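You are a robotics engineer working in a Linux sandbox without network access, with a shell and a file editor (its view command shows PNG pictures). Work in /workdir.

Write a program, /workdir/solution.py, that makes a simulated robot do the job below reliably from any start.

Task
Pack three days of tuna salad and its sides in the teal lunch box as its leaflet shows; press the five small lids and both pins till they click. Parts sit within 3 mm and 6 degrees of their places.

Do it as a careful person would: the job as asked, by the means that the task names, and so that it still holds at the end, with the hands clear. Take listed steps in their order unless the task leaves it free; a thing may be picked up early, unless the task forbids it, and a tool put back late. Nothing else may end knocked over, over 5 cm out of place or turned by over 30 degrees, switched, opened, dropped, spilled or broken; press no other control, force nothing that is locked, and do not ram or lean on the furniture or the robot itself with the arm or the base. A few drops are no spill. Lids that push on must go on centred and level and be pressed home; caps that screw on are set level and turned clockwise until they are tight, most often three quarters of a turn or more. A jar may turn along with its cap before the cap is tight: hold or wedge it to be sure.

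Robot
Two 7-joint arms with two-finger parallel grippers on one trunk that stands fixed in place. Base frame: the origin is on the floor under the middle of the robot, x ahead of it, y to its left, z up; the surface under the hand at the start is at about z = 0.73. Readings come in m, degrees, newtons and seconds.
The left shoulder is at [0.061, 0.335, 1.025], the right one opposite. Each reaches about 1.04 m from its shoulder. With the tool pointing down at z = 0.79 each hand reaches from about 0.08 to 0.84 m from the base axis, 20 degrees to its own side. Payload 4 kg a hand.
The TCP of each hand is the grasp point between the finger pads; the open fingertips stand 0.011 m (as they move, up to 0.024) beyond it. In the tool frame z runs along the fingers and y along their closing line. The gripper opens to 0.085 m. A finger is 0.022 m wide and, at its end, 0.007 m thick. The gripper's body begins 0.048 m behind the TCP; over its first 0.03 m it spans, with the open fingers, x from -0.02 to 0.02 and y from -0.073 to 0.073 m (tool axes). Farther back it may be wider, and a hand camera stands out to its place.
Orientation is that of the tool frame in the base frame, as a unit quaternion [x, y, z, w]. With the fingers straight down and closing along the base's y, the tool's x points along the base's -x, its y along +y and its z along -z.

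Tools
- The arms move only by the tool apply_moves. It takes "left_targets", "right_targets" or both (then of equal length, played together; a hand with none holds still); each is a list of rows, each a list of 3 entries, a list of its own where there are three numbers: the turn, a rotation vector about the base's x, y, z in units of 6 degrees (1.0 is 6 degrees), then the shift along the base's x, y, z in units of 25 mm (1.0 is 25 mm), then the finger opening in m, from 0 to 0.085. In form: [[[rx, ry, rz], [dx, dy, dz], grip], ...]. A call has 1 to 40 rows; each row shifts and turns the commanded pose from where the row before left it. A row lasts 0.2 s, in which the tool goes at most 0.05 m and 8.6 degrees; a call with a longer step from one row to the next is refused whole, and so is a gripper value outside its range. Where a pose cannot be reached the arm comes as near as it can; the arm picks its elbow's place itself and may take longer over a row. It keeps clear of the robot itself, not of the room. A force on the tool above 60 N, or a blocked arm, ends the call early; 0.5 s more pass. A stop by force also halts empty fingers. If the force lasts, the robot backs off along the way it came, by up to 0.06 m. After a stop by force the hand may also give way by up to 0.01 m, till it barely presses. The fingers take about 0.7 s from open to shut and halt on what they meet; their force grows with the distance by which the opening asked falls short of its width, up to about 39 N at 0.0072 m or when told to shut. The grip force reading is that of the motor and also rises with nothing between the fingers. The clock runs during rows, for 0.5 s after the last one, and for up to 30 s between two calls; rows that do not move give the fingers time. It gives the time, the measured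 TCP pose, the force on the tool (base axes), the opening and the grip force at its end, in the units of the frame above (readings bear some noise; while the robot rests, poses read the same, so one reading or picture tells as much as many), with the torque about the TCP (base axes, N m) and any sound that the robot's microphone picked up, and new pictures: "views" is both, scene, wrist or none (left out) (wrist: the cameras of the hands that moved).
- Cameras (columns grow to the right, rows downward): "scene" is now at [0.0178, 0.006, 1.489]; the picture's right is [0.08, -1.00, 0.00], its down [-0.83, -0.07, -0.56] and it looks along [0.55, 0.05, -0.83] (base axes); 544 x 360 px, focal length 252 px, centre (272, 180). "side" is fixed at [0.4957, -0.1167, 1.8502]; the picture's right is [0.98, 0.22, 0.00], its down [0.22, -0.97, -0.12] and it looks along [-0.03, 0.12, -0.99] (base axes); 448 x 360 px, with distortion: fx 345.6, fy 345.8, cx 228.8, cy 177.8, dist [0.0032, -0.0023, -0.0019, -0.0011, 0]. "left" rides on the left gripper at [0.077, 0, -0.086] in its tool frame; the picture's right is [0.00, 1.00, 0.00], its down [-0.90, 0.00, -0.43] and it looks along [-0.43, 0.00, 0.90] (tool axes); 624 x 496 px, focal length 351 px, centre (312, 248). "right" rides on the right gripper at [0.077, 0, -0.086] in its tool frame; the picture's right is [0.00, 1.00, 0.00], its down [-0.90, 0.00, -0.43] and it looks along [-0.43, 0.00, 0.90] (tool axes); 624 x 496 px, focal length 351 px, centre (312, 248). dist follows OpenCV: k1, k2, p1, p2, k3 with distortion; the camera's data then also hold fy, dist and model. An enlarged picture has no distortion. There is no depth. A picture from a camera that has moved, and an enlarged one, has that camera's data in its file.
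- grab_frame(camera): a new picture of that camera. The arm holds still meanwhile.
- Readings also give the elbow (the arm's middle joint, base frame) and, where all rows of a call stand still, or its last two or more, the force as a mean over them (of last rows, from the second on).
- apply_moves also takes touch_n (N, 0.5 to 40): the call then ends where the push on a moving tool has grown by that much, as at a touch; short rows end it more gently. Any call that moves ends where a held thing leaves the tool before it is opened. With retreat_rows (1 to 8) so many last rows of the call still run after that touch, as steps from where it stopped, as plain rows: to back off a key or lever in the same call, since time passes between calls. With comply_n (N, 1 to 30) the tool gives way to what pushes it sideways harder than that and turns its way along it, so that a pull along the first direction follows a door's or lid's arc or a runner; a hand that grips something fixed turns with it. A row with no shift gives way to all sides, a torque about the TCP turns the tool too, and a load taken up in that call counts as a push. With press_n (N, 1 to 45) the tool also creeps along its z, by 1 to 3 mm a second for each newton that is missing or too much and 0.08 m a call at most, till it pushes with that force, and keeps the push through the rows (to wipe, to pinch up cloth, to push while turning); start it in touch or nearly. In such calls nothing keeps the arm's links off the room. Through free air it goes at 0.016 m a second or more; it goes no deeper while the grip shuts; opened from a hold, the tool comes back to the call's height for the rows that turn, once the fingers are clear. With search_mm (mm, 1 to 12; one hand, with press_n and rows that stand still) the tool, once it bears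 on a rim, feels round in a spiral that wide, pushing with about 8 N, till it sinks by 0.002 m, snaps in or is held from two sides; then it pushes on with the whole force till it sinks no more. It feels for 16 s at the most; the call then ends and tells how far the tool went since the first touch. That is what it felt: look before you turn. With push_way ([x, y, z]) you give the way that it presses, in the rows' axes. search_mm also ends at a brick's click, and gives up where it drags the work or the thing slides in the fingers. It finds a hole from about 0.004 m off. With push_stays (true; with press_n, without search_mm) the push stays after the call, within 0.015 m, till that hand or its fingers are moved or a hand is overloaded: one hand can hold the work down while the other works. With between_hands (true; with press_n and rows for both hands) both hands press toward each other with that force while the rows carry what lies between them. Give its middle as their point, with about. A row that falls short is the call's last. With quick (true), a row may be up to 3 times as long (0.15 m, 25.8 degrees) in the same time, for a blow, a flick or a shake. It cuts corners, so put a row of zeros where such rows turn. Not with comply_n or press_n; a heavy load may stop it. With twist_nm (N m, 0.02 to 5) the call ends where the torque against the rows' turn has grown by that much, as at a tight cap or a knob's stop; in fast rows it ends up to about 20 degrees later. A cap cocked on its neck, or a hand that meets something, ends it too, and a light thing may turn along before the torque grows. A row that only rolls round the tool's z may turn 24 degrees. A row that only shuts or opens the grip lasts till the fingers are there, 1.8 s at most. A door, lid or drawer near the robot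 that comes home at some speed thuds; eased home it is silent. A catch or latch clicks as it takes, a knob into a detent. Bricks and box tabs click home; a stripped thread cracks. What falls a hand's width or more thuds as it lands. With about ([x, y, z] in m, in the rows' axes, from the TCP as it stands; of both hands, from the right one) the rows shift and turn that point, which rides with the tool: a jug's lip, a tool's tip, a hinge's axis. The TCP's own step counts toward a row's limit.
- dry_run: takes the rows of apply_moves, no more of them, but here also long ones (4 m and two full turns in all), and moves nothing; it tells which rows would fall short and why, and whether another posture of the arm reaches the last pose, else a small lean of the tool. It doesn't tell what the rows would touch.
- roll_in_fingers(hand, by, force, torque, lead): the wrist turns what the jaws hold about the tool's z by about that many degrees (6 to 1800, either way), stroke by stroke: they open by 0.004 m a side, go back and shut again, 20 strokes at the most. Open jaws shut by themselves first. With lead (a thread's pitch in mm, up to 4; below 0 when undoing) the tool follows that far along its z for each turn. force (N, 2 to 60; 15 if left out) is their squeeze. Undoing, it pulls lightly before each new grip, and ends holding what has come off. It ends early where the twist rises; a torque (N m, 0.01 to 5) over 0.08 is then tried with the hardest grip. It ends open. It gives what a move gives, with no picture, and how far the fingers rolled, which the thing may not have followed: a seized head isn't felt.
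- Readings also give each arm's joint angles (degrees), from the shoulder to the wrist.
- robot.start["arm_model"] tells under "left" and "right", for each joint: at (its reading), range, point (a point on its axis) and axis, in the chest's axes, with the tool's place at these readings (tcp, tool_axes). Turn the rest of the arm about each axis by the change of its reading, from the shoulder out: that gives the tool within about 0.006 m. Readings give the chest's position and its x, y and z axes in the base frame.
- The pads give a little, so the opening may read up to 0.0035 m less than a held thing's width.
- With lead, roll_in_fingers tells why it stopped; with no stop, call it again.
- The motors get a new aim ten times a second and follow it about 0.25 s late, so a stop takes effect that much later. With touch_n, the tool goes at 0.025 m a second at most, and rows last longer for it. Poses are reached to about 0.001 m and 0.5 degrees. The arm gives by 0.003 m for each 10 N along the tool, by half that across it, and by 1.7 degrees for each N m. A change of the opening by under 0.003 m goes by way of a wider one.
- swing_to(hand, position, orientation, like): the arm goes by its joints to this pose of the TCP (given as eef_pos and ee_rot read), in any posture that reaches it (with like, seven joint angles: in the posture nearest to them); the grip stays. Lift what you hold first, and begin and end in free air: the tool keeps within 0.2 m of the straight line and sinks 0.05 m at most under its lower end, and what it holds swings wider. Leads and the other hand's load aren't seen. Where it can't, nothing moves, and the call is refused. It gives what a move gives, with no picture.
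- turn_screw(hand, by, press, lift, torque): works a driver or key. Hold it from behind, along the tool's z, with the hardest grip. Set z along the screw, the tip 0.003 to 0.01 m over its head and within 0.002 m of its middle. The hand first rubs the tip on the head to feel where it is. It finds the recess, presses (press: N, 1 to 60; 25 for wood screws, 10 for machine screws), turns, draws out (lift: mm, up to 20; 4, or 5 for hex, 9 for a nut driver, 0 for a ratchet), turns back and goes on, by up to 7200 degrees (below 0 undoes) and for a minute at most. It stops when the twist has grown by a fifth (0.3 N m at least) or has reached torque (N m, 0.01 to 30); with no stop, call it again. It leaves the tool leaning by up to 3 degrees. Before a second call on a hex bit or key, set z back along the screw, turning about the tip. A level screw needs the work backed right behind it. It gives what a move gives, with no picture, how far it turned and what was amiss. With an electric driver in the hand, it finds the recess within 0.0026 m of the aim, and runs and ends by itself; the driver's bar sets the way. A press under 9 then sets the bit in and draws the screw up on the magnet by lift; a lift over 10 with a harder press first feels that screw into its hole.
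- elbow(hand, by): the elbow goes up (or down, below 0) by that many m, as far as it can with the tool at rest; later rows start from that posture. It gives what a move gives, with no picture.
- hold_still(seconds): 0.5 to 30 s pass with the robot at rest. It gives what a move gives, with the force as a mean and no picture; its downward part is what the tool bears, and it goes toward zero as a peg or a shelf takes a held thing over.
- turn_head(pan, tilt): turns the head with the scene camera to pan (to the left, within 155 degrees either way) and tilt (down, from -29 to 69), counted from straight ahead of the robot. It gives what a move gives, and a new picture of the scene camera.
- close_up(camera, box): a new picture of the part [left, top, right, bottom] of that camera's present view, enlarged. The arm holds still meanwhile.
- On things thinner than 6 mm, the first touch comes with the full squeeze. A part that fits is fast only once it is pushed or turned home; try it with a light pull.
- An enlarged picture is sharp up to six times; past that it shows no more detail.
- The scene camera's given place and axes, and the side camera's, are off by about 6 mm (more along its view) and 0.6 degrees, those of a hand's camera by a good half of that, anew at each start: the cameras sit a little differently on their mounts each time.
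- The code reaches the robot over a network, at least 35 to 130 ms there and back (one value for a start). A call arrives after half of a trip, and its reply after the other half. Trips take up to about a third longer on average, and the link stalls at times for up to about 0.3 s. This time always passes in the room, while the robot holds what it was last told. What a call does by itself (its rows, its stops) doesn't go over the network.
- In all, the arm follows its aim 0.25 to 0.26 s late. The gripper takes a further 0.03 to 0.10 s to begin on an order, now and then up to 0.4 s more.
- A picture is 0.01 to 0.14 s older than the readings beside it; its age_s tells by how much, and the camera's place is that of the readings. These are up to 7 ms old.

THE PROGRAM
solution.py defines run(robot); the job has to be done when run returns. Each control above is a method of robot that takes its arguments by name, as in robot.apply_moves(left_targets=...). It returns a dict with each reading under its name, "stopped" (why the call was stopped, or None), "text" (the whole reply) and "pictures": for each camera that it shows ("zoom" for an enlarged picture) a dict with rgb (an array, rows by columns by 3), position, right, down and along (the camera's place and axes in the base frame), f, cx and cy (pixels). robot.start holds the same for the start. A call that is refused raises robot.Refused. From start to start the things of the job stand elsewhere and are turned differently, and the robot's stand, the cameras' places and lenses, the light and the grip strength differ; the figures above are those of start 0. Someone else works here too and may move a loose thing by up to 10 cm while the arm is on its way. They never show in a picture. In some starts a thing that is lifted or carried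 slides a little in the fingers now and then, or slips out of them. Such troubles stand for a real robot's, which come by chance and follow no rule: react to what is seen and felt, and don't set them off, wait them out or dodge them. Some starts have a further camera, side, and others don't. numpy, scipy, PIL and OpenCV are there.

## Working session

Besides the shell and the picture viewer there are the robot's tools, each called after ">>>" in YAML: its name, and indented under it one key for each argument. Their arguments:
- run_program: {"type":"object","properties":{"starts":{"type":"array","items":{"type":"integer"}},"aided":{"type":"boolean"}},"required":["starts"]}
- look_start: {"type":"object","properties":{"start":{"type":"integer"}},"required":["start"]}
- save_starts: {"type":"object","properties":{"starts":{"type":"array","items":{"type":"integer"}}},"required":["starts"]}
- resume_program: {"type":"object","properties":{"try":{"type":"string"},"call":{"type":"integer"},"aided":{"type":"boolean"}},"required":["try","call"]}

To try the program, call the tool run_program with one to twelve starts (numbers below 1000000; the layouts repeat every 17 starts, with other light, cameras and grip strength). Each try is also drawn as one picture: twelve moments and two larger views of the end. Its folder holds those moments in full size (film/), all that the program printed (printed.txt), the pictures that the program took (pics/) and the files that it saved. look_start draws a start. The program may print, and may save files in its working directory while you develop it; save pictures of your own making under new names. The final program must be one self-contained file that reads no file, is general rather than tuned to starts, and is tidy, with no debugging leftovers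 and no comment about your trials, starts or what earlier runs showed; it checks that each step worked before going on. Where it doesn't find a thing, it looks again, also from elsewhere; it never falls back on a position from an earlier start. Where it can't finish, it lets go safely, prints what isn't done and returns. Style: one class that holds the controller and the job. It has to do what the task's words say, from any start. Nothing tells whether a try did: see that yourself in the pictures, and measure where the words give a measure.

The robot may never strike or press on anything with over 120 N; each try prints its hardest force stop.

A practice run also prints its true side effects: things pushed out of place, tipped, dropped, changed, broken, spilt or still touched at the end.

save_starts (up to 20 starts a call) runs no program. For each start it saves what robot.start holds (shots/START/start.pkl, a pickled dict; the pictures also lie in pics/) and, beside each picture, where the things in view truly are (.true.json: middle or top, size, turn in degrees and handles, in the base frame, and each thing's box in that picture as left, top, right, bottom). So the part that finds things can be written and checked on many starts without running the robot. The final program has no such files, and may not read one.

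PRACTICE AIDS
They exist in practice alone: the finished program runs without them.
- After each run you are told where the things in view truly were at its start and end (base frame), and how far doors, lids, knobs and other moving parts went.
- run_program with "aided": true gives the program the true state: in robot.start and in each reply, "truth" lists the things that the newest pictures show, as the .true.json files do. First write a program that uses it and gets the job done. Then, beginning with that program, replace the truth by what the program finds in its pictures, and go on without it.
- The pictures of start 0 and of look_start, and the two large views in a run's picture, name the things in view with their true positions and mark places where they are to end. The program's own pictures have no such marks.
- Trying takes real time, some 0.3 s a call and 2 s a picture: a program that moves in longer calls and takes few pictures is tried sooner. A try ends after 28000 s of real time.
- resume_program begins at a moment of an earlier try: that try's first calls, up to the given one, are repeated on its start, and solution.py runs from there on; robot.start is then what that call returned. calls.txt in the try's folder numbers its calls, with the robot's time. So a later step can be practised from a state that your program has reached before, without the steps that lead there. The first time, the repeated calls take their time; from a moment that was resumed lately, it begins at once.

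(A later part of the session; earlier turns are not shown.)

```bash
cd /workdir; sed -n 419,640p dev/p3_job.py
```

```text
        """Draws a thing that leaves the fingers no room into the open, with their tips pressed on it."""
        body, middle = solid(thing), middle_of(thing)
        bottom, top = body[:, 2].min(), body[:, 2].max()
        edge = cell_places(self.grid, (self.board > 0) != (bottom > np.mean(self.floors)), bottom + 0.004)
        around = np.vstack([self.bodies(thing), self.clutter, edge[::2]])
        around = around[(around[:, 2] > bottom + 0.003) & (norm(around - middle, axis=1) < thing.shape.radius + 0.09)]
        footprint, overhang = KDTree(body[:, :2]), np.maximum(around[:, 2] - top, 0) / 2

        def room(shift):
            return np.min(footprint.query((around - shift)[:, :2])[0] - overhang, initial=0.03) - 0.1 * norm(shift)

        shift = max((turn("z", yaw)[:, 0] * far for yaw in range(0, 360, 15) for far in (0.012, 0.022, 0.032)), key=room)
        tools = [frame([*middle[:2], top + fingertip(0)], tool_axes(heading)) for heading in range(-135, 136, 15)]
        hand, tool = min(product(HANDS, tools), key=lambda choice: strain(*choice) - 30 * min(
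            0.01, clearance(raised(choice[1], -0.01), hand_blocks(0, 0), self.bodies(thing))))
        self.use(hand)
        self.opening[hand] = 0.0
        self.travel(raised(tool, 0.025))
        if self.creep([raised(tool, bottom - top + 0.001)], pace=0.004):
            self.move(frame(shift) @ self.tool(), pace=0.003, press_n=DRAG)
        thing.known = False
        self.back_off(thing.shape)

    def pick(self, thing, grip):
        self.opening[self.hand] = self.opening_at(thing, thing.pose @ grip)
        self.travel(thing.pose @ grip @ frame((0, 0, -thing.shape.depth - 0.025)))
        self.confirm(thing, [self.look()])
        self.make_room(thing, thing.pose @ grip)
        off = self.grasp(thing.shape, thing.pose @ grip)
        if off is None:
            thing.misses += 1
            self.fail(thing.pose @ grip, f"the fingers didn't get hold of the {thing.name}")
        self.load[self.hand], thing.hold, thing.home = thing, off @ inv(grip), thing.pose
        thing.firm, thing.clicked = True, False

    def release(self, thing):
        self.load[self.hand] = None
        self.grip(self.opening_at(thing, self.tool()))
        self.back_off(thing.shape)

    def turn_over(self, thing):
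        """Passes a fallen thing to the other hand, which takes it by what should be its top."""
        giver, taker, shape = self.hand, HANDS[self.hand == "left"], KINDS[thing.name]
        self.travel(meeting(giver, shape.round))
        self.check_hold(thing, self.look())
        middle = thing.pose @ frame(UP * thing.shape.height / 2)
        poses = [middle @ frame(axes=turn("z", yaw) @ turn("y", 180 if shape.round else 90)) @ frame(-UP * shape.height / 2)
                 for yaw in range(0, 360, 5 if shape.round else 180)]
        choices = [(pose, grip) for pose, grip in product(poses, grips_on(shape, False)) if tilt(grip) > 179
                   and (shape.round or abs((inv(self.tool()) @ pose @ grip)[0, 3]) > 0.04)]
        pose, grip = min(choices, key=lambda choice: round(apart(np.matmul(*choice), meeting(taker, shape.round))[1]))
        self.hand, self.opening[taker] = taker, shape.width + 0.016
        try:
            self.move(pose @ grip @ frame((0, 0, -0.06)), still=2)
            off = self.grasp(shape, pose @ grip)
            if off is None:
                raise RuntimeError(f"the {taker} hand didn't get hold of the {thing.name}")
        except RuntimeError:
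            self.use(giver)
            raise
        self.hand = giver
        self.release(thing)
        self.use(taker)
        self.load[taker], thing.shape, thing.pose, thing.hold, thing.firm = thing, shape, pose, off @ inv(grip), True

    def hover(self, thing, goal, rise):
        """Carries the thing to above the goal and measures how it sits in the fingers there."""
        self.travel(raised(goal @ inv(thing.hold), rise))
        view, firm = self.look(), thing.firm
        if np.any(np.greater(self.check_hold(thing, view), (0.012, 10))) and thing.firm or firm > thing.firm:
            raise RuntimeError(f"the {thing.name} has slid in the fingers")
        return view

    def set_down(self, thing, goal):
        """Puts the thing on the board, to be gripped anew."""
        self.hover(thing, goal, 0.03)
        tool = goal @ inv(thing.hold)
        self.creep([raised(tool, 0.012), raised(tool, -0.005)], pace=0.002)
        if thing.firm and abs(thing.pose[2, 3] - goal[2, 3]) > 0.006:
            self.fail(tool, f"the {thing.name} didn't come to rest on the board")
        self.release(thing)
        self.confirm(thing, [self.look()])

    def lower(self, thing, goal, step):
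        """Lowers the thing into its seat and presses it home; tells whether it got there."""
        tool = goal @ inv(thing.hold)
        self.creep([raised(tool, height) for height in (step.entry + 0.01, step.entry + 0.003, -0.01)], pace=0.002)
        left = thing.pose[2, 3] - goal[2, 3]
        if step.push and left < step.entry - 0.002 and (not thing.clicked if thing.shape.clicks else left > 0.0015):
            self.move(raised(self.tool(), -max(left, 0.004) - 0.0008 * step.push), pace=0.002, touch_n=step.push)
            left = thing.pose[2, 3] - goal[2, 3]
        return thing.clicked if thing.shape.clicks else left < max(0.0028, step.entry / 4)

    def seat(self, thing, goal, base, step):
        """Puts the thing into its place on the base, which is measured once more from above it."""
        top, place = self.top(), inv(base.pose) @ goal
        rise = max(step.entry, solid(top)[:, 2].max() - goal[2, 3] if top.shape.hollow else 0) + 0.02
        view = self.hover(thing, goal, rise)
        for x, y in FEELS:
            if not thing.shape.large:
                self.confirm(top, [view])
            if base.shape.round:
                self.refit(base, [view])
            goal = frame((x * MM, y * MM, 0)) @ base.pose @ place
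            if self.lower(thing, goal, step):
                self.release(thing)
                thing.pose = base.pose @ place
                if not thing.clicked:
                    self.verify(thing)
                return
            self.move(raised(self.tool(), goal[2, 3] + rise - thing.pose[2, 3]), pace=0.01, still=2)
            view = self.look()
            self.check_hold(thing, view)
        thing.firm = False
        self.fail(goal @ inv(thing.hold), f"the {thing.name} doesn't go into its place")

    def verify(self, thing):
        """Measures a thing that has just been let go; a long one shows its height and lean only from the sides."""
        if thing.shape.large or not thing.shape.stands:
            self.inspect(thing)
        else:
            view = self.look()
            self.refit(self.top(), [view])
            self.confirm(thing, [view])

    def is_packed(self, thing, base, step):
        """Whether a thing has clicked home or is seen in its place; a near miss gets a second look."""
        if any(self.load.values()) or thing.shape.fallen:
            return False
        if thing.shape.clicks:
            return thing.clicked
        off = np.divide(misfit(thing.shape, thing.pose, base.pose @ step.seat), (0.0028, 4)).max()
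        if 1 < off < 2 and not thing.shape.large:
            self.inspect(thing, self.top())
            off = np.divide(misfit(thing.shape, thing.pose, base.pose @ step.seat), (0.0028, 4)).max()
        return off <= 1

    def choose(self, name):
        """The next part of a kind: one that has fallen into the lunch box, else upright ones from left to right."""
        return max((thing for thing in self.things if thing.name == name and thing not in self.stack),
                   key=lambda thing: (inside(self.top(), middle_of(thing), 0.005), not thing.shape.fallen, thing.pose[1, 3]))

    def pack(self, step):
        """Does one step of the leaflet, and tries again after a setback."""
        base = next(thing for thing in self.stack if thing.name == step.on and not thing.covered)
        thing = self.choose(step.name)
        for _ in range(TRIES):
            try:
                self.find_lost()
                in_hand = any(self.load.values())
                if thing.shape.fallen and not in_hand:
                    thing = self.choose(step.name)
                if self.is_packed(thing, base, step):
                    thing.pose, base.covered = facing_like(thing.pose, base.pose @ step.seat), base.shape.round
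                    self.stack.append(thing)
                    return
                if thing.shape.large and not in_hand:
                    self.inspect(self.top())
                leg = self.plan(thing, base.pose @ step.seat)
                if not leg and in_hand:
                    break
                if not leg or thing.misses >= 2 and (thing.shape.stands or thing.shape.fallen or tilt(thing.pose) > 20):
                    thing.misses = 0
                    self.drag(thing)
                    continue
                self.use(leg.hand)
                if not in_hand:
                    thing.pose = leg.start
                    self.pick(thing, leg.grip)
                if thing.shape.fallen:
                    self.turn_over(thing)
                elif leg.final:
                    self.seat(thing, leg.end, base, step)
                else:
                    self.set_down(thing, leg.end)
            except (RuntimeError, self.robot.Refused) as setback:
                print(f"Trying again: {setback}.")
        raise LookupError(f"the {step.name} couldn't be put in its place")

    def finish(self):
        """Puts back what is still held and takes the hands clear."""
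        for hand in HANDS:
            thing = self.load[hand]
            if thing:
                self.use(hand)
                tool = frame((thing.home - thing.pose)[:3, 3]) @ self.tool()
                self.travel(within_reach(hand, raised(tool, 0.05)))
                self.move(raised(tool, -0.03), touch_n=TOUCH)
                self.release(thing)
        self.park()

    def run(self):
        done = 0
        try:
            self.map_table()
            for step in STEPS:
                self.pack(step)
                done += 1
            print("The lunch box is packed and pinned shut.")
        except (LookupError, RuntimeError, self.robot.Refused) as trouble:
            print(f"Stopped: {trouble}. Not done: {', '.join(step.name for step in STEPS[done:])}.")
        try:
            self.finish()
        except (RuntimeError, self.robot.Refused) as trouble:
            print(f"The hands aren't clear: {trouble}.")


def run(robot):
    LunchPacker(robot).run()
```

```bash
cd /workdir; cat dev/p2_vision.py
```

```text
# ------------------------------------------------------------------------------------------------------ vision

def project(view, points):
    seen = (points - view.pose[:3, 3]) @ view.pose[:3, :3]
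    return view.centre + view.f * seen[..., :2] / np.maximum(seen[..., 2:], 0.01)


def blot_out(view, pieces):
    """A copy of the view in which whatever lies behind these convex pieces counts as unseen."""
    clear = view.clear.copy()
    for points in pieces:
        cv2.fillConvexPoly(clear, cv2.convexHull(project(view, points).round().astype(np.int32)), 0)
    return variant(view, clear=clear)


def balanced(rgb, gains):
    """The picture with its colours balanced; an overexposed channel counts as bright as the brightest."""
    image = rgb * gains
    return np.where(rgb > 240, image.max(axis=2, keepdims=True), image)


def colour_map(view, colour):
    """1 where the view shows that colour, else 0."""
    if not view.maps:
        grey = view.image.mean(axis=2)
        coarse = cv2.GaussianBlur(grey, (0, 0), 2)
        grain = 10 * abs(cv2.GaussianBlur(grey, (0, 0), 0.7) - coarse) / (coarse + 10)
        hsv = cv2.cvtColor(cv2.GaussianBlur(view.image, (0, 0), 0.8) / 255, cv2.COLOR_RGB2HSV)
        view.maps["hsv"] = np.int16(np.dstack([hsv, cv2.GaussianBlur(grain, (0, 0), 2)]) * 50)
    if colour not in view.maps:
        low, high = np.array(COLOURS[colour]) * 50.0
        view.maps[colour] = 1 & np.bitwise_or(*(cv2.inRange(view.maps["hsv"], low + lap, high + lap)
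                                                for lap in (0, np.array([360 * 50, 0, 0, 0]))))
    return view.maps[colour]


def likeness(views, shape, pose):
    """How well the colours in the views suit that part at that pose, up to 1."""
    total = 0.0
    for colour, weight, points in shape.marks:
        hits = seen = 0
        for view in views:
            at = project(view, carry(pose, points)).astype(np.float32)[None]
            clear = cv2.remap(view.clear, at, None, cv2.INTER_NEAREST)
            hits += np.count_nonzero(clear * cv2.remap(colour_map(view, colour), at, None, cv2.INTER_NEAREST))
            seen += np.count_nonzero(clear)
        total += weight * hits / (seen + 1.0)
    return total


def edge_profiles(view, points, contrast, pivot, step):
    """Edge strength across each stretch of a convex piece's silhouette, and how a move of the piece shifts it."""
    hull = points[cv2.convexHull(project(view, points).astype(np.float32), returnPoints=False)[:, 0]]
    spots, side = evenly(hull, lambda length: 4 * max(int(length / 0.004), 10))
    corners = project(view, hull)
    normal = (np.roll(corners, -1, axis=0) - corners)[side, ::-1] * [1, -1]
    normal /= norm(normal, axis=1, keepdims=True) + 1e-9
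    at, depth = project(view, spots), np.maximum((spots - view.pose[:3, 3]) @ view.pose[:3, 2], 0.01)
    pitch = max(0.6, step * view.f / depth.mean())
    grid = (at[:, None] + normal[:, None] * pitch * np.arange(-16.5, 17)[:, None]).astype(np.float32)
    seen = cv2.remap(view.clear, grid[:, 14:20].copy(), None, cv2.INTER_NEAREST).reshape(-1, 24).all(axis=1)
    colour = cv2.remap(view.image, grid, None, cv2.INTER_LINEAR, borderMode=cv2.BORDER_REPLICATE)
    colour = colour.reshape(-1, 4, 34, 3).mean(axis=1)
    drop = (colour[:, :-3] + colour[:, 1:-2] - colour[:, 2:-1] - colour[:, 3:]) / 2
    edge = norm(drop, axis=2) / 1.73 if contrast is None else np.maximum(drop @ np.float32(contrast), 0)
    slope = np.column_stack([normal * view.f, -np.sum(normal * (at - view.centre), axis=1)]) / depth[:, None]
    slope = slope @ view.pose[:3, :3].T / pitch
    lever = np.hstack([slope, np.cross(spots - pivot, slope)]).reshape(-1, 4, 6).mean(axis=1)
    return edge[seen], lever[seen]


def fit_edges(views, edges, pose, spread, about, steps=(0.8, 0.4, 0.25, 0.25), strict=False):
    """Moves a part till its silhouettes lie on the edges in the views; gives its pose and the share of them found.

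    spread says how far it may be off, in mm and degrees, along and around the axes of the pose `about`.
    A strict share also counts the level direction that is worst fixed, so that matching sides alone don't do.
    """
    basis = np.kron(np.eye(2), about[:3, :3]) * np.r_[np.multiply(spread[:3], MM), np.radians(spread[3:])]
    pivot, total, chance = about[:3, 3].copy(), np.zeros(6), np.random.default_rng(0)
    for step in steps:
        found = [edge_profiles(view, carry(pose, points), contrast, pivot, step * MM)
                 for view in views for points, contrast in edges]
        if sum(len(edge) for edge, _ in found) < 12:
            return pose, 0.0
        edge, lever = np.vstack([edge for edge, _ in found]), np.vstack([lever for _, lever in found]) @ basis
        rows, before, middle, after = np.arange(len(edge)), edge[:, :-2], edge[:, 1:-1], edge[:, 2:]
        peak = (middle > before) & (middle >= after)
        place = np.arange(-14, 15) + peak * (after - before) / (2 * np.maximum(2 * middle - after - before, 1e-6))
        strength = (peak * middle ** 2 / (middle ** 2 + 16)).astype(np.float32)
        move = np.zeros(6)
        if step > 0.3:
            table = np.pad(cv2.GaussianBlur(strength, (0, 1), 1.2), ((0, 0), (1, 1)))
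            reach = np.minimum(1, 4 / np.sqrt(np.mean(lever ** 2, axis=0) + 1e-9))
            for share in (1, 0.4):
                tries = move + np.vstack([np.zeros(6), chance.normal(size=(800, 6))]) * reach * share
                columns = np.clip(np.float32(tries) @ np.float32(lever.T) + 15.5, 0, 30).astype(np.int32)
                move = tries[np.argmax(table[rows, columns].mean(axis=1) - 0.002 * np.sum((tries + total) ** 2, 1))]
        for tolerance in (2.5, 2.0, 1.5, 1.5):
            miss = place - (lever @ move)[:, None]
            weight = strength * np.exp(-0.5 * (miss / tolerance) ** 2)
            best = weight.argmax(axis=1)
            miss, weight = miss[rows, best], weight[rows, best]
            move = move + np.linalg.solve(lever.T @ (lever * weight[:, None]) / 4 + np.eye(6),
                                          lever.T @ (weight * miss) / 4 - total - move)
        total += move
        pose = frame(pivot) @ nudge(basis @ move) @ frame(-pivot) @ pose
        pivot += (basis @ move)[:3]
    share, level = weight.mean(), lever[:, :2]
    prior = 0.005 * np.sum(level ** 2) * np.eye(2)
    worst = eigvalsh(level.T @ (level * weight[:, None]) + prior * share, level.T @ level + prior)[0]
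    return pose, min(share, worst + 0.1) if strict else share


def cross_rays(one, pixels, other, other_pixels):
    """For matched pixels of two views: by how much their rays miss each other, where, and the size of a pixel there."""
    rays = [np.column_stack([(at - view.centre) / view.f, np.ones(len(at))]) @ view.pose[:3, :3].T
            for view, at in ((one, pixels), (other, other_pixels))]
    base, normal = other.pose[:3, 3] - one.pose[:3, 3], np.cross(*rays)
    size = np.sum(normal ** 2, axis=1) + 1e-12
    far, other_far = (np.sum(np.cross(base, ray) * normal, axis=1) / size for ray in rays[::-1])
    return (normal @ base / np.sqrt(size), one.pose[:3, 3] + rays[0] * far[:, None],
            np.hypot(far / one.f, other_far / other.f))


def match_features(views):
    sift = cv2.SIFT_create(contrastThreshold=0.012, enable_precise_upscale=True)
    features = []
    for view in views:
        keys, looks = sift.detectAndCompute(cv2.cvtColor(view.rgb, cv2.COLOR_RGB2GRAY),
                                            cv2.erode(view.clear, np.ones((41, 41))))
        small = [index for index, key in enumerate(keys) if key.size < 14]
        if len(small) > 2:
            features.append((view, np.array([keys[index].pt for index in small]), looks[small]))
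    matches = []
    for (one, pixels, looks), (other, other_pixels, other_looks) in combinations(features, 2):
        pairs = [(best.queryIdx, best.trainIdx) for best, second in cv2.BFMatcher().knnMatch(looks, other_looks, k=2)
                 if best.distance < 0.75 * second.distance]
        if pairs:
            here, there = pixels[[pair[0] for pair in pairs]], other_pixels[[pair[1] for pair in pairs]]
            miss, spot, _ = cross_rays(one, here, other, there)
            good = (abs(miss) < 0.01) & (spot[:, 2] > 0.65) & (spot[:, 2] < 1.0)
            if good.sum() > 2:
                matches.append((one, here[good], other, there[good]))
    return matches


def grid_over(middle, half, cell=0.002):
    return SimpleNamespace(corner=np.subtract(middle[:2], half), cell=cell,
                           size=tuple(int(2 * side / cell) for side in np.broadcast_to(half, 2)))


def paint(mask, grid, points, value):
    """Fills the cells under the convex hull of the points."""
    cells = np.int32((points[:, :2] - grid.corner) / grid.cell)[:, ::-1].copy()
    cv2.fillConvexPoly(mask, cv2.convexHull(cells), value)


def cell_places(grid, chosen, z):
    return np.column_stack([grid.corner + grid.cell * np.argwhere(chosen), np.broadcast_to(z, grid.size)[chosen]])


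def passing_height(grid, points, tools, riding):
    """The height at which the tool, with these points riding on it, gets over the points along these poses."""
    def cells(places):
        return tuple(np.clip((places[:, :2] - grid.corner) / grid.cell, 0, np.subtract(grid.size, 1)).astype(int).T)

    tops = np.full(grid.size, FLOORS[1] + 0.04, np.float32)
    np.maximum.at(tops, cells(points), points[:, 2])
    tops = cv2.dilate(tops, cv2.getStructuringElement(cv2.MORPH_ELLIPSE, (21, 21)))
    return 0.015 + max(np.max(tops[cells(carry(tool, riding))] - riding @ tool[2, :3]) for tool in tools)


def flatten(view, image, grid, z):
    """The image as it would lie on the level plane at height z, cell by cell of the grid."""
    axes = view.pose[:3, :3].T
    lens = np.array([[view.f, 0, view.centre[0]], [0, view.f, view.centre[1]], [0, 0, 1]])
    plane = np.column_stack([axes[:, 1] * grid.cell, axes[:, 0] * grid.cell,
                             axes @ (np.r_[grid.corner, z] - view.pose[:3, 3])])
    return cv2.warpPerspective(image, lens @ plane, grid.size[::-1], flags=cv2.INTER_LINEAR | cv2.WARP_INVERSE_MAP)


def colour_layer(views, colour, grid, z):
    """For each cell at height z, the share of the views that show that colour there."""
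    shown = sum(flatten(view, 15 * colour_map(view, colour) * view.clear, grid, z) / np.float32(15) for view in views)
    return shown / (sum(flatten(view, view.clear, grid, z) for view in views) + np.float32(0.4))


def colour_peaks(views, shape, area, floors):
    """Upright poses on these floor heights at which the colours suit the part, best first."""
    thin = min(np.ptp(shape.body, axis=0)) < 0.005
    grid = grid_over(*area, cell=0.004 if shape.radius > 0.04 and not thin else 0.002)
    layers, reach = {}, int((shape.radius + 0.02) / grid.cell)
    best, best_yaw, best_floor = (np.zeros(grid.size, np.float32) for _ in range(3))
    for yaw in [0] if shape.round else np.arange(-90, 90, 3 if thin else 6):
        for floor in floors:
            kernels = {}
            for colour, weight, points in shape.marks:
                layer = colour, round(floor + points[0, 2], 3)
                if layer not in layers:
                    layers[layer] = colour_layer(views, colour, grid, layer[1])
                kernel = kernels.setdefault(layer, np.zeros((2 * reach + 1, 2 * reach + 1), np.float32))
                cells = np.rint((points @ turn("z", yaw).T)[:, :2] / grid.cell).astype(int) + reach
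                np.add.at(kernel, tuple(cells.T), weight / len(points))
            score = sum(cv2.filter2D(layers[layer], -1, kernel, borderType=cv2.BORDER_CONSTANT)
                        for layer, kernel in kernels.items())
            best_yaw[score > best], best_floor[score > best] = yaw, floor
            best = np.maximum(best, score)
    while best.max() > 0.15:
        cell = np.unravel_index(best.argmax(), best.shape)
        pose = frame([*(grid.corner + grid.cell * np.array(cell)), best_floor[cell]], turn("z", best_yaw[cell]))
        yield pose
        paint(best, grid, carry(pose, shape.body + np.sign(shape.body) * 0.012), 0)


def laid_down(shape, place, heading):
    """The pose of a part that lies on its side with its heart over `place` and its top toward `heading`."""
    return frame(place + UP * 0.9 * shape.radius, turn("z", heading) @ turn("y", 84)) @ frame(-UP * shape.heart)


def showing(views, place):
    """The views in which a place is in the picture and not hidden."""
    return [view for view in views
            if cv2.remap(view.clear, np.float32(project(view, place))[None, None], None, cv2.INTER_NEAREST).any()]


def best_fit(views, shape, guesses, spread, steps=(0.8, 0.4, 0.25, 0.25)):
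    return max((fit_edges(views, shape.edges, pose, spread, upper_middle(shape, pose), steps, shape.stands)
                for pose in guesses), key=lambda fit: fit[1])


def measure(views, shape, rough, floors, upset):
    """The pose of a part whose colours show around `rough`, and how sure that is, up to 1.

    It may stand, lie on its side or lean on something; for a part that was upset the last two are likelier.
    """
    shown = carry(rough, UP * shape.marks[0][2][0, 2])
    views = [view for view in views if np.all(abs(project(view, shown) - view.centre) < 1.1 * view.f)]
    guesses = [raised(rough, floor - rough[2, 3]) @ frame(axes=turn("z", yaw)) for yaw in (0, 180)[:1 + shape.hollow]
               for floor in sorted(floors, key=lambda floor: abs(floor - rough[2, 3]))[:3]]
    spread = (4, 4, 4, 10, 10, 0) if shape.round else (4, 4, 4, 2, 2, 3)
    fits = [best_fit(views, shape, guesses, spread)]
    fits.append(best_fit(views, shape, [fits[0][0]], spread, (0.5, 0.31, 0.25)))
    awry = [rough @ frame(axes=turn("z", yaw)) for yaw in range(0, 180, 180 if shape.round or shape.large else 15)]
    if shape.heart:
        likely = {*floors[:2], *sorted(floors, key=lambda floor: abs(floor + shape.radius - shown[2]))[:2]}
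        awry += [laid_down(shape, np.r_[shown[:2], floor], heading) for heading in range(0, 360, 30) for floor in likely]
    awry += [frame(shown, rough[:3, :3] @ turn("z", toward) @ turn("y", lean) @ turn("z", -toward))
             @ frame(rough[:3, 3] - shown) for lean in (12, 30, 55)[:2 + upset] for toward in range(0, 360, 45)]
    if max(sure for _, sure in fits) < 0.6 + 0.15 * upset:
        pose = best_fit(views, shape, awry, (5, 5, 5, 8, 8, 10), (0.8, 0.5))[0]
        fits.append(best_fit(views, shape, [pose], (3, 3, 3, 4, 4, 4), (0.5, 0.31, 0.25, 0.25)))
    return max(fits, key=lambda fit: fit[1])


def calibrate(views):
    """For each hand, how its camera truly sits on the mount and the gains that balance its colours.

    Matched features must lie on rays that meet, and the finger pads must show where the gripper has them.
    """
    matches, pads, gains = match_features(views), {}, {}

    def errors(guess, scale):
        mounts = dict(zip(HANDS, map(nudge, guess.reshape(2, 6))))
        for view in views:
            view.pose = view.tool @ MOUNT @ mounts[view.hand]
        misses = np.concatenate([miss / pixel for miss, _, pixel in (cross_rays(*match) for match in matches)])
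        return np.concatenate([2 * scale * np.sign(misses) * np.sqrt(np.log1p((misses / scale) ** 2)),
                               guess * np.tile(np.repeat([250, 150], 3), 2),
                               *[carry(MOUNT @ mounts[hand], place) / 0.0001 for hand, place in pads.items()]])

    guess = least_squares(errors, np.zeros(12), x_scale=1e-3, args=[1.5]).x
    for hand, mount in zip(HANDS, guess.reshape(2, 6)):
        own = [view for view in views if view.hand == hand]
        mean = SimpleNamespace(image=np.float32(np.mean([view.rgb for view in own], axis=0)), f=own[0].f,
                               centre=own[0].centre, clear=np.ones_like(own[0].clear), pose=MOUNT @ nudge(mount))
        pose = fit_edges([mean], pad_edges(own[0].opening), np.eye(4), (3, 3, 4, 0.2, 0.2, 0.2), np.eye(4),
                         (0.6, 0.31, 0.15, 0.15))[0]
        pads[hand] = (inv(mean.pose) @ pose)[:3, 3]
        columns, rows = np.rint(project(mean, carry(pose, block([10.8], [-47, 47], range(-20, 1, 5))))).astype(int).T
        gains[hand] = np.float32(128 / mean.image[rows, columns].mean(axis=0))
    guess = least_squares(errors, guess, x_scale=1e-3, args=[0.4]).x
    return dict(zip(HANDS, map(nudge, guess.reshape(2, 6)))), gains


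def relief(views, grid, heights):
    """Points at which the fine detail of at least three views agrees: the edges of whatever stands on the table."""
    details = []
    for view in views:
        light = np.log(view.image.mean(axis=2) + 15)
        detail = cv2.GaussianBlur(light, (0, 0), 1) - cv2.GaussianBlur(light, (0, 0), 3)
        detail /= np.sqrt(cv2.GaussianBlur(detail ** 2, (0, 0), 3) + 0.012 ** 2)
        clear = cv2.erode(view.clear, np.ones((9, 9)))
        details.append(np.float32(np.dstack([detail * clear, clear])))
    best, top = np.zeros(grid.size, np.float32), np.zeros(grid.size)
    for z in heights:
        total = squares = count = 0
        for view, detail in zip(views, details):
            flat, seen = cv2.split(flatten(view, detail, grid, z))
            total, squares, count = total + flat, squares + flat * flat, count + seen
        agreement = cv2.blur((total * total - squares) / (count * (count - 1) + 2), (5, 5)) * (count > 2.5)
        top[agreement > best] = z
        best = np.maximum(best, agreement)
    return cell_places(grid, best > 0.4, top)
```

```bash
cd /workdir; cat dev/debug.py dev/drops.py dev/mk.sh
```

```text
import pickle, time, traceback, builtins
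NAMES={'box':'teal lunch box','tier':'green upper tier','box lid':'lunch box lid','ice pack':'ice pack','crackers':'cracker stack','divider':'tier divider','orange lid':'salad tub lid','tub':'tuna salad tub','onion':'diced onion pot','celery':'diced celery pot','mustard':'mustard pot','mayonnaise':'mayonnaise pot'}
np.set_printoptions(suppress=True, linewidth=200)
TRACE = []
def say(*a): TRACE.append(' '.join(map(str, a)))
def print(*a):
    say('!!', *a)
    if not a[0].startswith('Trying'): builtins.print(' '.join(map(str, a))[:170])
def _mm(v): return np.round(np.asarray(v) * 1000, 1).tolist()
def _pp(p):
    h, l = heading_and_lean(p[:3, :3]); return '%s h%.0f l%.0f' % (np.round(p[:3, 3], 3).tolist(), h, np.degrees(norm(l)))
def form_of(t): return [t.shape is q for q in (KINDS[t.name], *UPSET.get(t.name, []))].index(True)
_fit = fit_edges
LAST = []
def fit_edges(views, edges, pose, *a, **k):
    r = _fit(views, edges, pose, *a, **k); LAST.append((views, pose, r)); del LAST[:-40]; return r
class Spy:
    def __init__(s, robot, job): s._r, s._j, s.start, s.Refused, s.n = robot, job, robot.start, robot.Refused, 0
    def __getattr__(s, name):
        def call(**k):
            s.n += 1; r = getattr(s._r, name)(**k)
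            if r.get('truth'): s._j.truth = r['truth']
            if r.get('heard') or r.get('stopped'): say('      call', s.n, 'heard', r.get('heard'), '|', (r.get('stopped') or '')[:150], '| F', r.get(s._j.hand + '_force'))
            extra = [q for q in r if 'reach' in q or 'short' in q]
            if extra: say('      call', s.n, [(q, r[q]) for q in extra])
            return r
        return call
class Dbg(LunchPacker):
    def __init__(s, robot):
        s.truth, s.log, s.nview = [], [], 0
        super().__init__(Spy(robot, s))
    def err(s, t):
        c = carry(t.pose, UP * t.shape.height / 2)
        T = [np.subtract(c, q['centre']) for q in s.truth if q['name'] == NAMES.get(t.name)]
        return 'err %s' % _mm(min(T, key=norm)) if T and norm(min(T, key=norm)) < 0.03 else ''
    def look(s):
        v = super().look(); s.nview += 1; v.no = s.nview; return v
    def keep(s, tag, t, views, before, after, sure):
        s.log.append(dict(tag=tag, name=t.name, fallen=form_of(t), before=before, after=after, sure=sure, truth=s.truth, time=s.state['time'], call=s.robot.n, things=[(t.name, t.pose, t.known, any(t is q for q in s.stack), form_of(t)) for t in s.things], floors=s.floors, views=[
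            dict(no=v.no, hand=v.hand, jpg=cv2.imencode('.jpg', v.rgb[:, :, ::-1], [1, 95])[1], clear=cv2.imencode('.png', v.clear)[1], pose=v.pose, tool=v.tool, f=v.f, centre=v.centre, gain=s.gains[v.hand], opening=v.opening) for v in views]))
        return len(s.log) - 1
    def identify(s, views, *a, **k):
        lost = [t for t in s.things if not t.known]; t0 = time.time(); was = [(s.things.index(t), t.pose) for t in lost]
        super().identify(views, *a, **k)
        k = s.keep('survey', s.things[0], views, was, [(t.name, t.pose) for t in s.things], 0)
        say('#%d identify %.0fs' % (k, time.time() - t0), '; '.join('%s%s %s t%.0f %s' % (t.name, ' FALLEN' * t.shape.fallen, np.round(t.pose[:3, 3], 3).tolist(), tilt(t.pose), s.err(t)) if t.known else t.name + ' MISSING' for t in sorted(lost, key=lambda t: (t.known, t.known and tilt(t.pose) < 1))))
    def sightings(s, views, shape, area, floors, wanted):
        f = super().sightings(views, shape, area, floors, wanted)
        if floors != FLOORS: say('    sightings', 'fallen' if shape.fallen else 'upright', ['%.2f/%.2f %s t%.0f' % (q.worth, q.sure, np.round(q.pose[:3, 3], 3).tolist(), tilt(q.pose)) for q in f])
        return f
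    def turn_over(s, t):
        say('  TURN OVER', t.name, 'call', s.robot.n); super().turn_over(t); say('  turned over', s.state['left_joint angles'], s.state['right_joint angles'])
    def map_table(s):
        super().map_table(); say('mapped', s.state['time'], len(s.clutter), s.floors)
        s.log.append(dict(tag='map', clutter=s.clutter, board=s.board, things=[(t.name, t.pose) for t in s.things]))
    def refit(s, t, views):
        before = t.pose; off = super().refit(t, views); wide = bool(LAST[-1][2][1] > LAST[-2][2][1] + 0.05); V, _, (pose, sure) = LAST[-1 if wide else -2]
        say('   #%d refit %s sure %.2f%s like %.2f d %s tilt %.1f %s' % (s.keep('refit', t, V, before, pose, sure), t.name, sure, 'w' * wide, likeness(V, t.shape, pose), _mm((pose - before)[:3, 3]), tilt(pose), s.err(t)))
        return off
    def check_hold(s, t, view):
        before = t.hold; LAST.clear(); r = super().check_hold(t, view); d = t.hold @ inv(before); sure = max(l[2][1] for l in LAST)
        say('   #%d hold %s sure %.2f%s d %s rot %s %s' % (s.keep('hold', t, [view], view.tool @ before, view.tool @ t.hold, sure), t.name, sure, ' WIDE' * (len(LAST) > 6), _mm(d[:3, 3]), np.round(Rotation.from_matrix(d[:3, :3]).as_rotvec(degrees=True), 1).tolist(), s.err(t)))
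        return r
    def plan(s, t, goal):
        t0 = time.time(); leg = super().plan(t, goal)
        if not leg: return say('  NO PLAN', t.name, _pp(t.pose))
        say('  plan %s %s %s -> %s %s (%.1fs) t=%.0f' % (t.name, leg.hand, _pp(leg.start @ leg.grip) if leg.start is not None else '-', _pp(leg.end @ leg.grip), 'FINAL' if leg.final else 'rest', time.time() - t0, s.state['time']))
        return leg
    def route(s, goal):
        r = super().route(goal)
        if s.load[s.hand]: say('    carry at %.3f' % max(p[2, 3] for p in r))
        return r
    def travel(s, goal):
        try: super().travel(goal)
        finally:
            d, a = apart(s.tool(), goal)
            if d > 0.007 or a > 2: say('   SHORT travel %.1fmm %.1fdeg' % (d * 1000, a), s.hand, _pp(goal), 'at', _pp(s.tool()), 'strain %.2f' % strain(s.hand, goal), s.state[s.hand + '_joint angles'], 'w', s.width())
    def make_room(s, t, tool):
        n = s.robot.n; super().make_room(t, tool)
        if s.robot.n > n: say('    SPREAD', s.state[s.hand + '_force'])
    def drag(s, t):
        say('  DRAG', t.name, np.round(middle_of(t), 3), 'call', s.robot.n); super().drag(t); say('    dragged to', _pp(s.tool()))
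    def grip(s, opening):
        super().grip(opening)
        if not opening: say('    width', s.width(), s.state[s.hand + '_finger_force'])
    def lower(s, t, goal, step):
        ok = super().lower(t, goal, step)
        say('    lower', ok, _mm((t.pose - goal)[:3, 3]), 'F', s.state[s.hand + '_force'], 'clicked', t.clicked)
        return ok
    def pack(s, step):
        say('STEP', step.name, 't=%.0f' % s.state['time'], 'call', s.robot.n)
        super().pack(step)
        t = s.stack[-1]; say('  done', t.name, 'in box frame', _mm((inv(s.stack[0].pose) @ t.pose)[:3, 3]))
JOB = Dbg
def run(robot):
    job = JOB(robot)
    try: job.run()
    except Exception: builtins.print(traceback.format_exc()[-600:]); say(traceback.format_exc())
    say('END t=%.0f' % job.state['time'], 'pictures', job.nview, 'cpu %.0f' % time.process_time())
    open('trace.txt', 'w').write('\n'.join(TRACE) + '\n')
    pickle.dump(job.log, open('log.pkl', 'wb'))
CHANCE = {'ice pack': .8, 'tub': .35, 'orange lid': .3, 'tier': .4, 'red lid': .35, 'divider': .6, 'crackers': .8, 'box lid': .4, 'pin': .6}
class Dropper(Dbg):
    """Practice only: lets things go on the way, to exercise the recovery."""
    def __init__(s, robot):
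        super().__init__(robot); s.rng = np.random.default_rng(int(robot.start['pictures']['scene']['rgb'].sum()) % 99991); s.armed = False
    def pack(s, step):
        s.armed = s.rng.random() < CHANCE.get(step.name, .3)
        try: super().pack(step)
        except (StopIteration, ValueError) as e: say('SKIP', step.name, repr(e), traceback.format_exc()[-300:] * isinstance(e, ValueError))
        except LookupError as e:
            print('SKIPPED', step.name, e); s.finish(); s.opening = dict.fromkeys(HANDS, WIDEST)
            for t in [t for t in s.things if not t.known] or [s.choose(step.name)]:
                if t in s.stack: raise
                s.things.remove(t)
    def play(s, rows, **guard):
        t = s.load[s.hand]
        if s.armed and t and not guard and len(rows) > 6:
            s.armed = False; k = int(s.rng.integers(1, min(len(rows) - 3, 34))) if s.rng.random() < .3 else int(s.rng.integers(1, 4))
            rows = (rows + [PAUSE] * 6)[:k + 4]
            s.state.update(s.robot.apply_moves(**{s.hand + '_targets': [[*r, min(.085, t.shape.width + .012) if k <= i < k + 3 else 0.0] for i, r in enumerate(rows)]}))
            say('   INJECTED drop of', t.name, 'row', k, 'at', _pp(s.tool()))
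            return super().play([PAUSE] * 3)
        return super().play(rows, **guard)
JOB = Dropper
#!/bin/bash
# mk.sh [debug files...]  -> /workdir/solution.py
cd /workdir/dev; cat p1_shapes.py p2_vision.py p3_job.py "$@" > ../solution.py; python3 -m pyflakes ../solution.py 2>/dev/null; python3 -c "import ast;ast.parse(open('/workdir/solution.py').read())"
```

```bash
cd /workdir; ls runs/023_start44; head -c 1500 runs/023_start44/calls.txt; echo; grep -n "SHORT\|turned over" runs/023_start44/trace.txt | head -20 | cut -c1-230; echo; grep -n "SHORT\|turned over" runs/023_start50/trace.txt | head -12 | cut -c1-230; grep -c SHORT runs/0{19,21,22,23}_*/trace.txt
```

```text
calls.txt
film
film.png
log.pkl
pics
printed.txt
solution.py
trace.txt
1 7.8 s apply_moves
2 7.9 s grab_frame
3 9.9 s apply_moves
4 10.0 s grab_frame
5 13.4 s apply_moves
6 13.5 s grab_frame
7 15.7 s apply_moves
8 15.7 s grab_frame
9 18.2 s apply_moves
10 18.2 s grab_frame
11 20.0 s apply_moves
12 20.1 s grab_frame
13 22.3 s apply_moves
14 22.4 s grab_frame
15 24.4 s apply_moves
16 24.4 s grab_frame
17 28.8 s apply_moves
18 36.6 s apply_moves
19 36.6 s grab_frame
20 38.7 s apply_moves
21 38.7 s grab_frame
22 42.2 s apply_moves
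23 42.2 s grab_frame
24 44.5 s apply_moves
25 44.5 s grab_frame
26 46.9 s apply_moves
27 47.0 s grab_frame
28 48.8 s apply_moves
29 48.9 s grab_frame
30 51.1 s apply_moves
31 51.1 s grab_frame
32 53.1 s apply_moves
33 53.2 s grab_frame
34 87.3 s apply_moves
35 91.5 s apply_moves
36 91.6 s grab_frame
37 93.5 s apply_moves
38 95.2 s apply_moves
39 96.4 s apply_moves
40 98.0 s apply_moves
41 99.1 s apply_moves
42 104.7 s apply_moves
43 104.8 s grab_frame
44 106.8 s apply_moves
45 106.9 s grab_frame
46 110.3 s apply_moves
47 110.3 s grab_frame
48 112.6 s apply_moves
49 112.6 s grab_frame
50 115.0 s apply_moves
51 115.1 s grab_frame
52 116.9 s apply_moves
53 117.0 s grab_frame
54 119.2 s apply_moves
55 119.2 s grab_frame
56 121.3 s apply_moves
57 121.3 s grab_frame
58 130.8 s apply_moves
59 133.4 s apply_moves
60 134.8 s apply_moves
61 135.9 s apply_moves
62 141.5 s apply_moves
63 141.6 s grab_frame
64 143.6 s apply_moves
65 143.9 s grab_frame
66 147.3 s apply_moves
67 147.3 s grab_frame
68 149.6 s apply_moves
69 149.7 s grab_f
9:   SHORT travel 74.5mm 0.4deg left [0.539, 0.242, 0.869] h-90 l10 at [0.466, 0.255, 0.867] h-90 l10 strain 0.00 [154.9, -45.0, 115.6, 107.5, 52.9, 68.2, 27.8] w 0.0
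83:  turned over [85.5, -47.7, 78.0, 105.0, 46.0, 88.4, -44.7] [7.1, 20.9, -6.2, 118.6, -61.8, 48.0, 34.1]
93:   SHORT travel 38.1mm 9.0deg left [0.537, 0.059, 0.828] h-108 l10 at [0.526, 0.091, 0.845] h-99 l9 strain 0.00 [175.5, -75.0, 90.7, 84.3, 78.1, 99.8, 19.6] w 0.062
98:   SHORT travel 38.9mm 17.2deg left [0.541, 0.059, 0.828] h-81 l10 at [0.527, 0.09, 0.845] h-98 l9 strain 0.00 [175.4, -75.0, 90.7, 84.1, 78.1, 99.5, 19.0] w 0.062
103:   SHORT travel 38.4mm 41.1deg left [0.545, 0.06, 0.828] h-54 l10 at [0.53, 0.091, 0.844] h-95 l9 strain 0.00 [175.2, -75.0, 91.0, 83.4, 77.8, 99.3, 16.7] w 0.062
108:   SHORT travel 35.9mm 64.3deg left [0.548, 0.064, 0.828] h-27 l10 at [0.532, 0.091, 0.844] h-91 l9 strain 0.00 [175.4, -74.9, 91.4, 82.3, 77.3, 99.3, 13.9] w 0.062
113:   SHORT travel 32.7mm 83.3deg left [0.549, 0.068, 0.828] h0 l10 at [0.534, 0.092, 0.843] h-83 l9 strain 0.00 [175.4, -71.6, 96.9, 81.1, 72.4, 94.8, 8.5] w 0.062
118:   SHORT travel 26.9mm 93.6deg left [0.548, 0.072, 0.828] h27 l10 at [0.538, 0.092, 0.842] h-67 l8 strain 0.00 [175.4, -72.1, 97.4, 78.0, 70.5, 95.2, -5.1] w 0.062
125:   SHORT travel 209.2mm 92.8deg left [0.479, 0.306, 0.864] h-54 l10 at [0.532, 0.104, 0.861] h39 l10 strain 0.00 [164.6, -70.1, 95.8, 81.6, 59.7, 85.3, -102.8] w 0.0
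153:   SHORT travel 116.4mm 7.1deg left [0.537, -0.071, 0.81] h45 l0 at [0.497, 0.028, 0.856] h38 l2 strain 0.24 [175.3, -69.3, 94.4, 88.9, 70.6, 84.4, -121.2] w 0.0536
160:   SHORT travel 98.6mm 120.9deg left [0.546, -0.049, 0.81] h-90 l0 at [0.501, 0.026, 0.855] h31 l3 strain 0.00 [175.5, -71.5, 91.8, 87.9, 72.6, 86.7, -113.9] w 0.0536
167:   SHORT travel 102.4mm 158.9deg left [0.555, -0.053, 0.81] h-135 l0 at [0.506, 0.024, 0.856] h24 l3 strain 0.41 [175.3, -72.7, 90.4, 87.1, 73.6, 87.7, -106.3] w 0.0536
176:   SHORT travel 58.0mm 12.3deg left [0.471, -0.021, 0.829] h-108 l0 at [0.464, 0.033, 0.847] h-96 l0 strain 0.00 [175.5, -69.4, 94.1, 93.7, 69.8, 84.6, 8.2] w 0.0637
181:   SHORT travel 57.5mm 13.8deg left [0.471, -0.021, 0.829] h-81 l0 at [0.465, 0.033, 0.846] h-95 l1 strain 0.00 [175.2, -69.5, 94.1, 94.0, 70.1, 84.0, 7.2] w 0.0637
186:   SHORT travel 55.6mm 38.1deg left [0.471, -0.021, 0.829] h-54 l0 at [0.467, 0.032, 0.846] h-92 l1 strain 0.00 [175.4, -69.8, 93.8, 93.5, 70.4, 84.4, 4.7] w 0.0637
191:   SHORT travel 54.5mm 61.7deg left [0.471, -0.021, 0.829] h-27 l0 at [0.469, 0.031, 0.845] h-89 l1 strain 0.00 [175.4, -69.6, 94.3, 93.2, 70.3, 83.9, 1.7] w 0.0637
196:   SHORT travel 53.3mm 82.5deg left [0.471, -0.021, 0.829] h0 l0 at [0.472, 0.03, 0.845] h-82 l1 strain 0.00 [175.4, -70.3, 93.6, 93.0, 71.2, 84.4, -4.7] w 0.0637
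201:   SHORT travel 50.5mm 97.3deg left [0.471, -0.021, 0.829] h27 l0 at [0.473, 0.027, 0.844] h-70 l2 strain 0.00 [175.4, -72.6, 90.9, 92.9, 73.4, 86.7, -17.6] w 0.0637
206:   SHORT travel 49.8mm 62.4deg left [0.471, -0.021, 0.829] h-135 l0 at [0.474, 0.026, 0.843] h-73 l2 strain 0.37 [175.4, -72.8, 90.8, 93.0, 73.8, 86.6, -15.6] w 0.0637
211:   SHORT travel 48.9mm 114.4deg left [0.471, -0.021, 0.829] h54 l0 at [0.475, 0.026, 0.842] h-60 l3 strain 0.38 [175.3, -74.4, 88.8, 93.4, 75.7, 88.0, -28.5] w 0.0637

34:   SHORT travel 277.6mm 59.6deg right [0.528, 0.194, 0.863] h45 l10 at [0.632, -0.063, 0.86] h-15 l10 strain 0.00 [26.9, 47.8, -2.5, 69.2, 10.4, 56.3, -48.7] w 0.0002
36:   SHORT travel 8.6mm 0.4deg right [0.5, -0.3, 1.02] h45 l0 at [0.498, -0.306, 1.014] h45 l0 strain 0.00 [-8.3, 20.3, -15.4, 88.4, 5.1, 72.0, 37.2] w 0.0851
59:   SHORT travel 332.0mm 46.4deg left [0.531, 0.136, 0.863] h54 l20 at [0.346, -0.14, 0.859] h12 l0 strain 0.00 [40.1, 47.4, -34.8, 79.2, 28.6, 61.9, -91.2] w 0.0
140:   SHORT travel 389.5mm 27.0deg left [0.521, 0.264, 0.887] h-54 l10 at [0.503, -0.125, 0.884] h-81 l10 strain 0.00 [-118.2, -53.3, -132.3, 66.4, -47.3, 71.0, 66.6] w 0.0
168:   SHORT travel 48.7mm 6.2deg right [0.425, -0.028, 0.797] h-18 l0 at [0.445, -0.064, 0.823] h-24 l0 strain 0.00 [53.5, 39.1, 29.2, 100.6, -24.8, 46.9, -36.8] w 0.0
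190:   SHORT travel 57.0mm 22.2deg left [0.522, 0.129, 0.906] h-54 l0 at [0.498, 0.077, 0.902] h-77 l0 strain 0.00 [-124.3, -42.3, -130.0, 85.7, -33.9, 67.9, 76.5] w 0.0
194:   SHORT travel 34.5mm 10.0deg left [0.55, 0.6, 1.02] h90 l0 at [0.547, 0.566, 1.012] h80 l0 strain 0.00 [-175.4, -58.3, -85.7, 65.4, -62.2, 105.9, -14.0] w 0.0852
198:   SHORT travel 33.1mm 9.5deg left [0.55, 0.6, 1.02] h90 l0 at [0.547, 0.568, 1.014] h81 l0 strain 0.00 [-175.7, -58.3, -85.7, 65.0, -62.3, 106.1, -14.6] w 0.0852
202:   SHORT travel 32.6mm 9.0deg left [0.55, 0.6, 1.02] h90 l0 at [0.548, 0.568, 1.014] h81 l1 strain 0.00 [-175.4, -58.3, -85.4, 65.3, -62.3, 105.7, -15.1] w 0.0852
206:   SHORT travel 31.6mm 9.0deg left [0.55, 0.6, 1.02] h90 l0 at [0.55, 0.569, 1.015] h81 l1 strain 0.00 [-175.7, -58.3, -85.5, 64.6, -62.4, 105.9, -15.4] w 0.0852
210:   SHORT travel 30.5mm 8.7deg left [0.55, 0.6, 1.02] h90 l0 at [0.549, 0.57, 1.016] h81 l1 strain 0.00 [-175.4, -58.3, -85.2, 64.9, -62.4, 105.6, -15.6] w 0.0852
214:   SHORT travel 30.2mm 8.7deg left [0.55, 0.6, 1.02] h90 l0 at [0.55, 0.57, 1.016] h81 l1 strain 0.00 [-175.5, -58.3, -85.3, 64.7, -62.5, 105.6, -15.7] w 0.0852
runs/019_start10/trace.txt:0
runs/019_start11/trace.txt:0
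runs/019_start12/trace.txt:0
runs/019_start13/trace.txt:0
runs/019_start14/trace.txt:1
runs/019_start15/trace.txt:0
runs/019_start16/trace.txt:0
runs/019_start3/trace.txt:0
runs/019_start5/trace.txt:0
runs/019_start6/trace.txt:0
runs/019_start7/trace.txt:0
runs/019_start8/trace.txt:0
runs/021_start10/trace.txt:0
runs/021_start12/trace.txt:1
runs/021_start5/trace.txt:0
runs/022_start34/trace.txt:11
runs/022_start35/trace.txt:0
runs/022_start36/trace.txt:1
runs/022_start37/trace.txt:5
runs/022_start38/trace.txt:2
runs/022_start40/trace.txt:3
runs/022_start41/trace.txt:6
runs/022_start43/trace.txt:3
runs/022_start8/trace.txt:0
runs/023_start35/trace.txt:11
runs/023_start36/trace.txt:13
runs/023_start44/trace.txt:86
runs/023_start45/trace.txt:23
runs/023_start46/trace.txt:12
runs/023_start47/trace.txt:10
runs/023_start48/trace.txt:7
runs/023_start49/trace.txt:27
runs/023_start50/trace.txt:32
runs/023_start51/trace.txt:20
```

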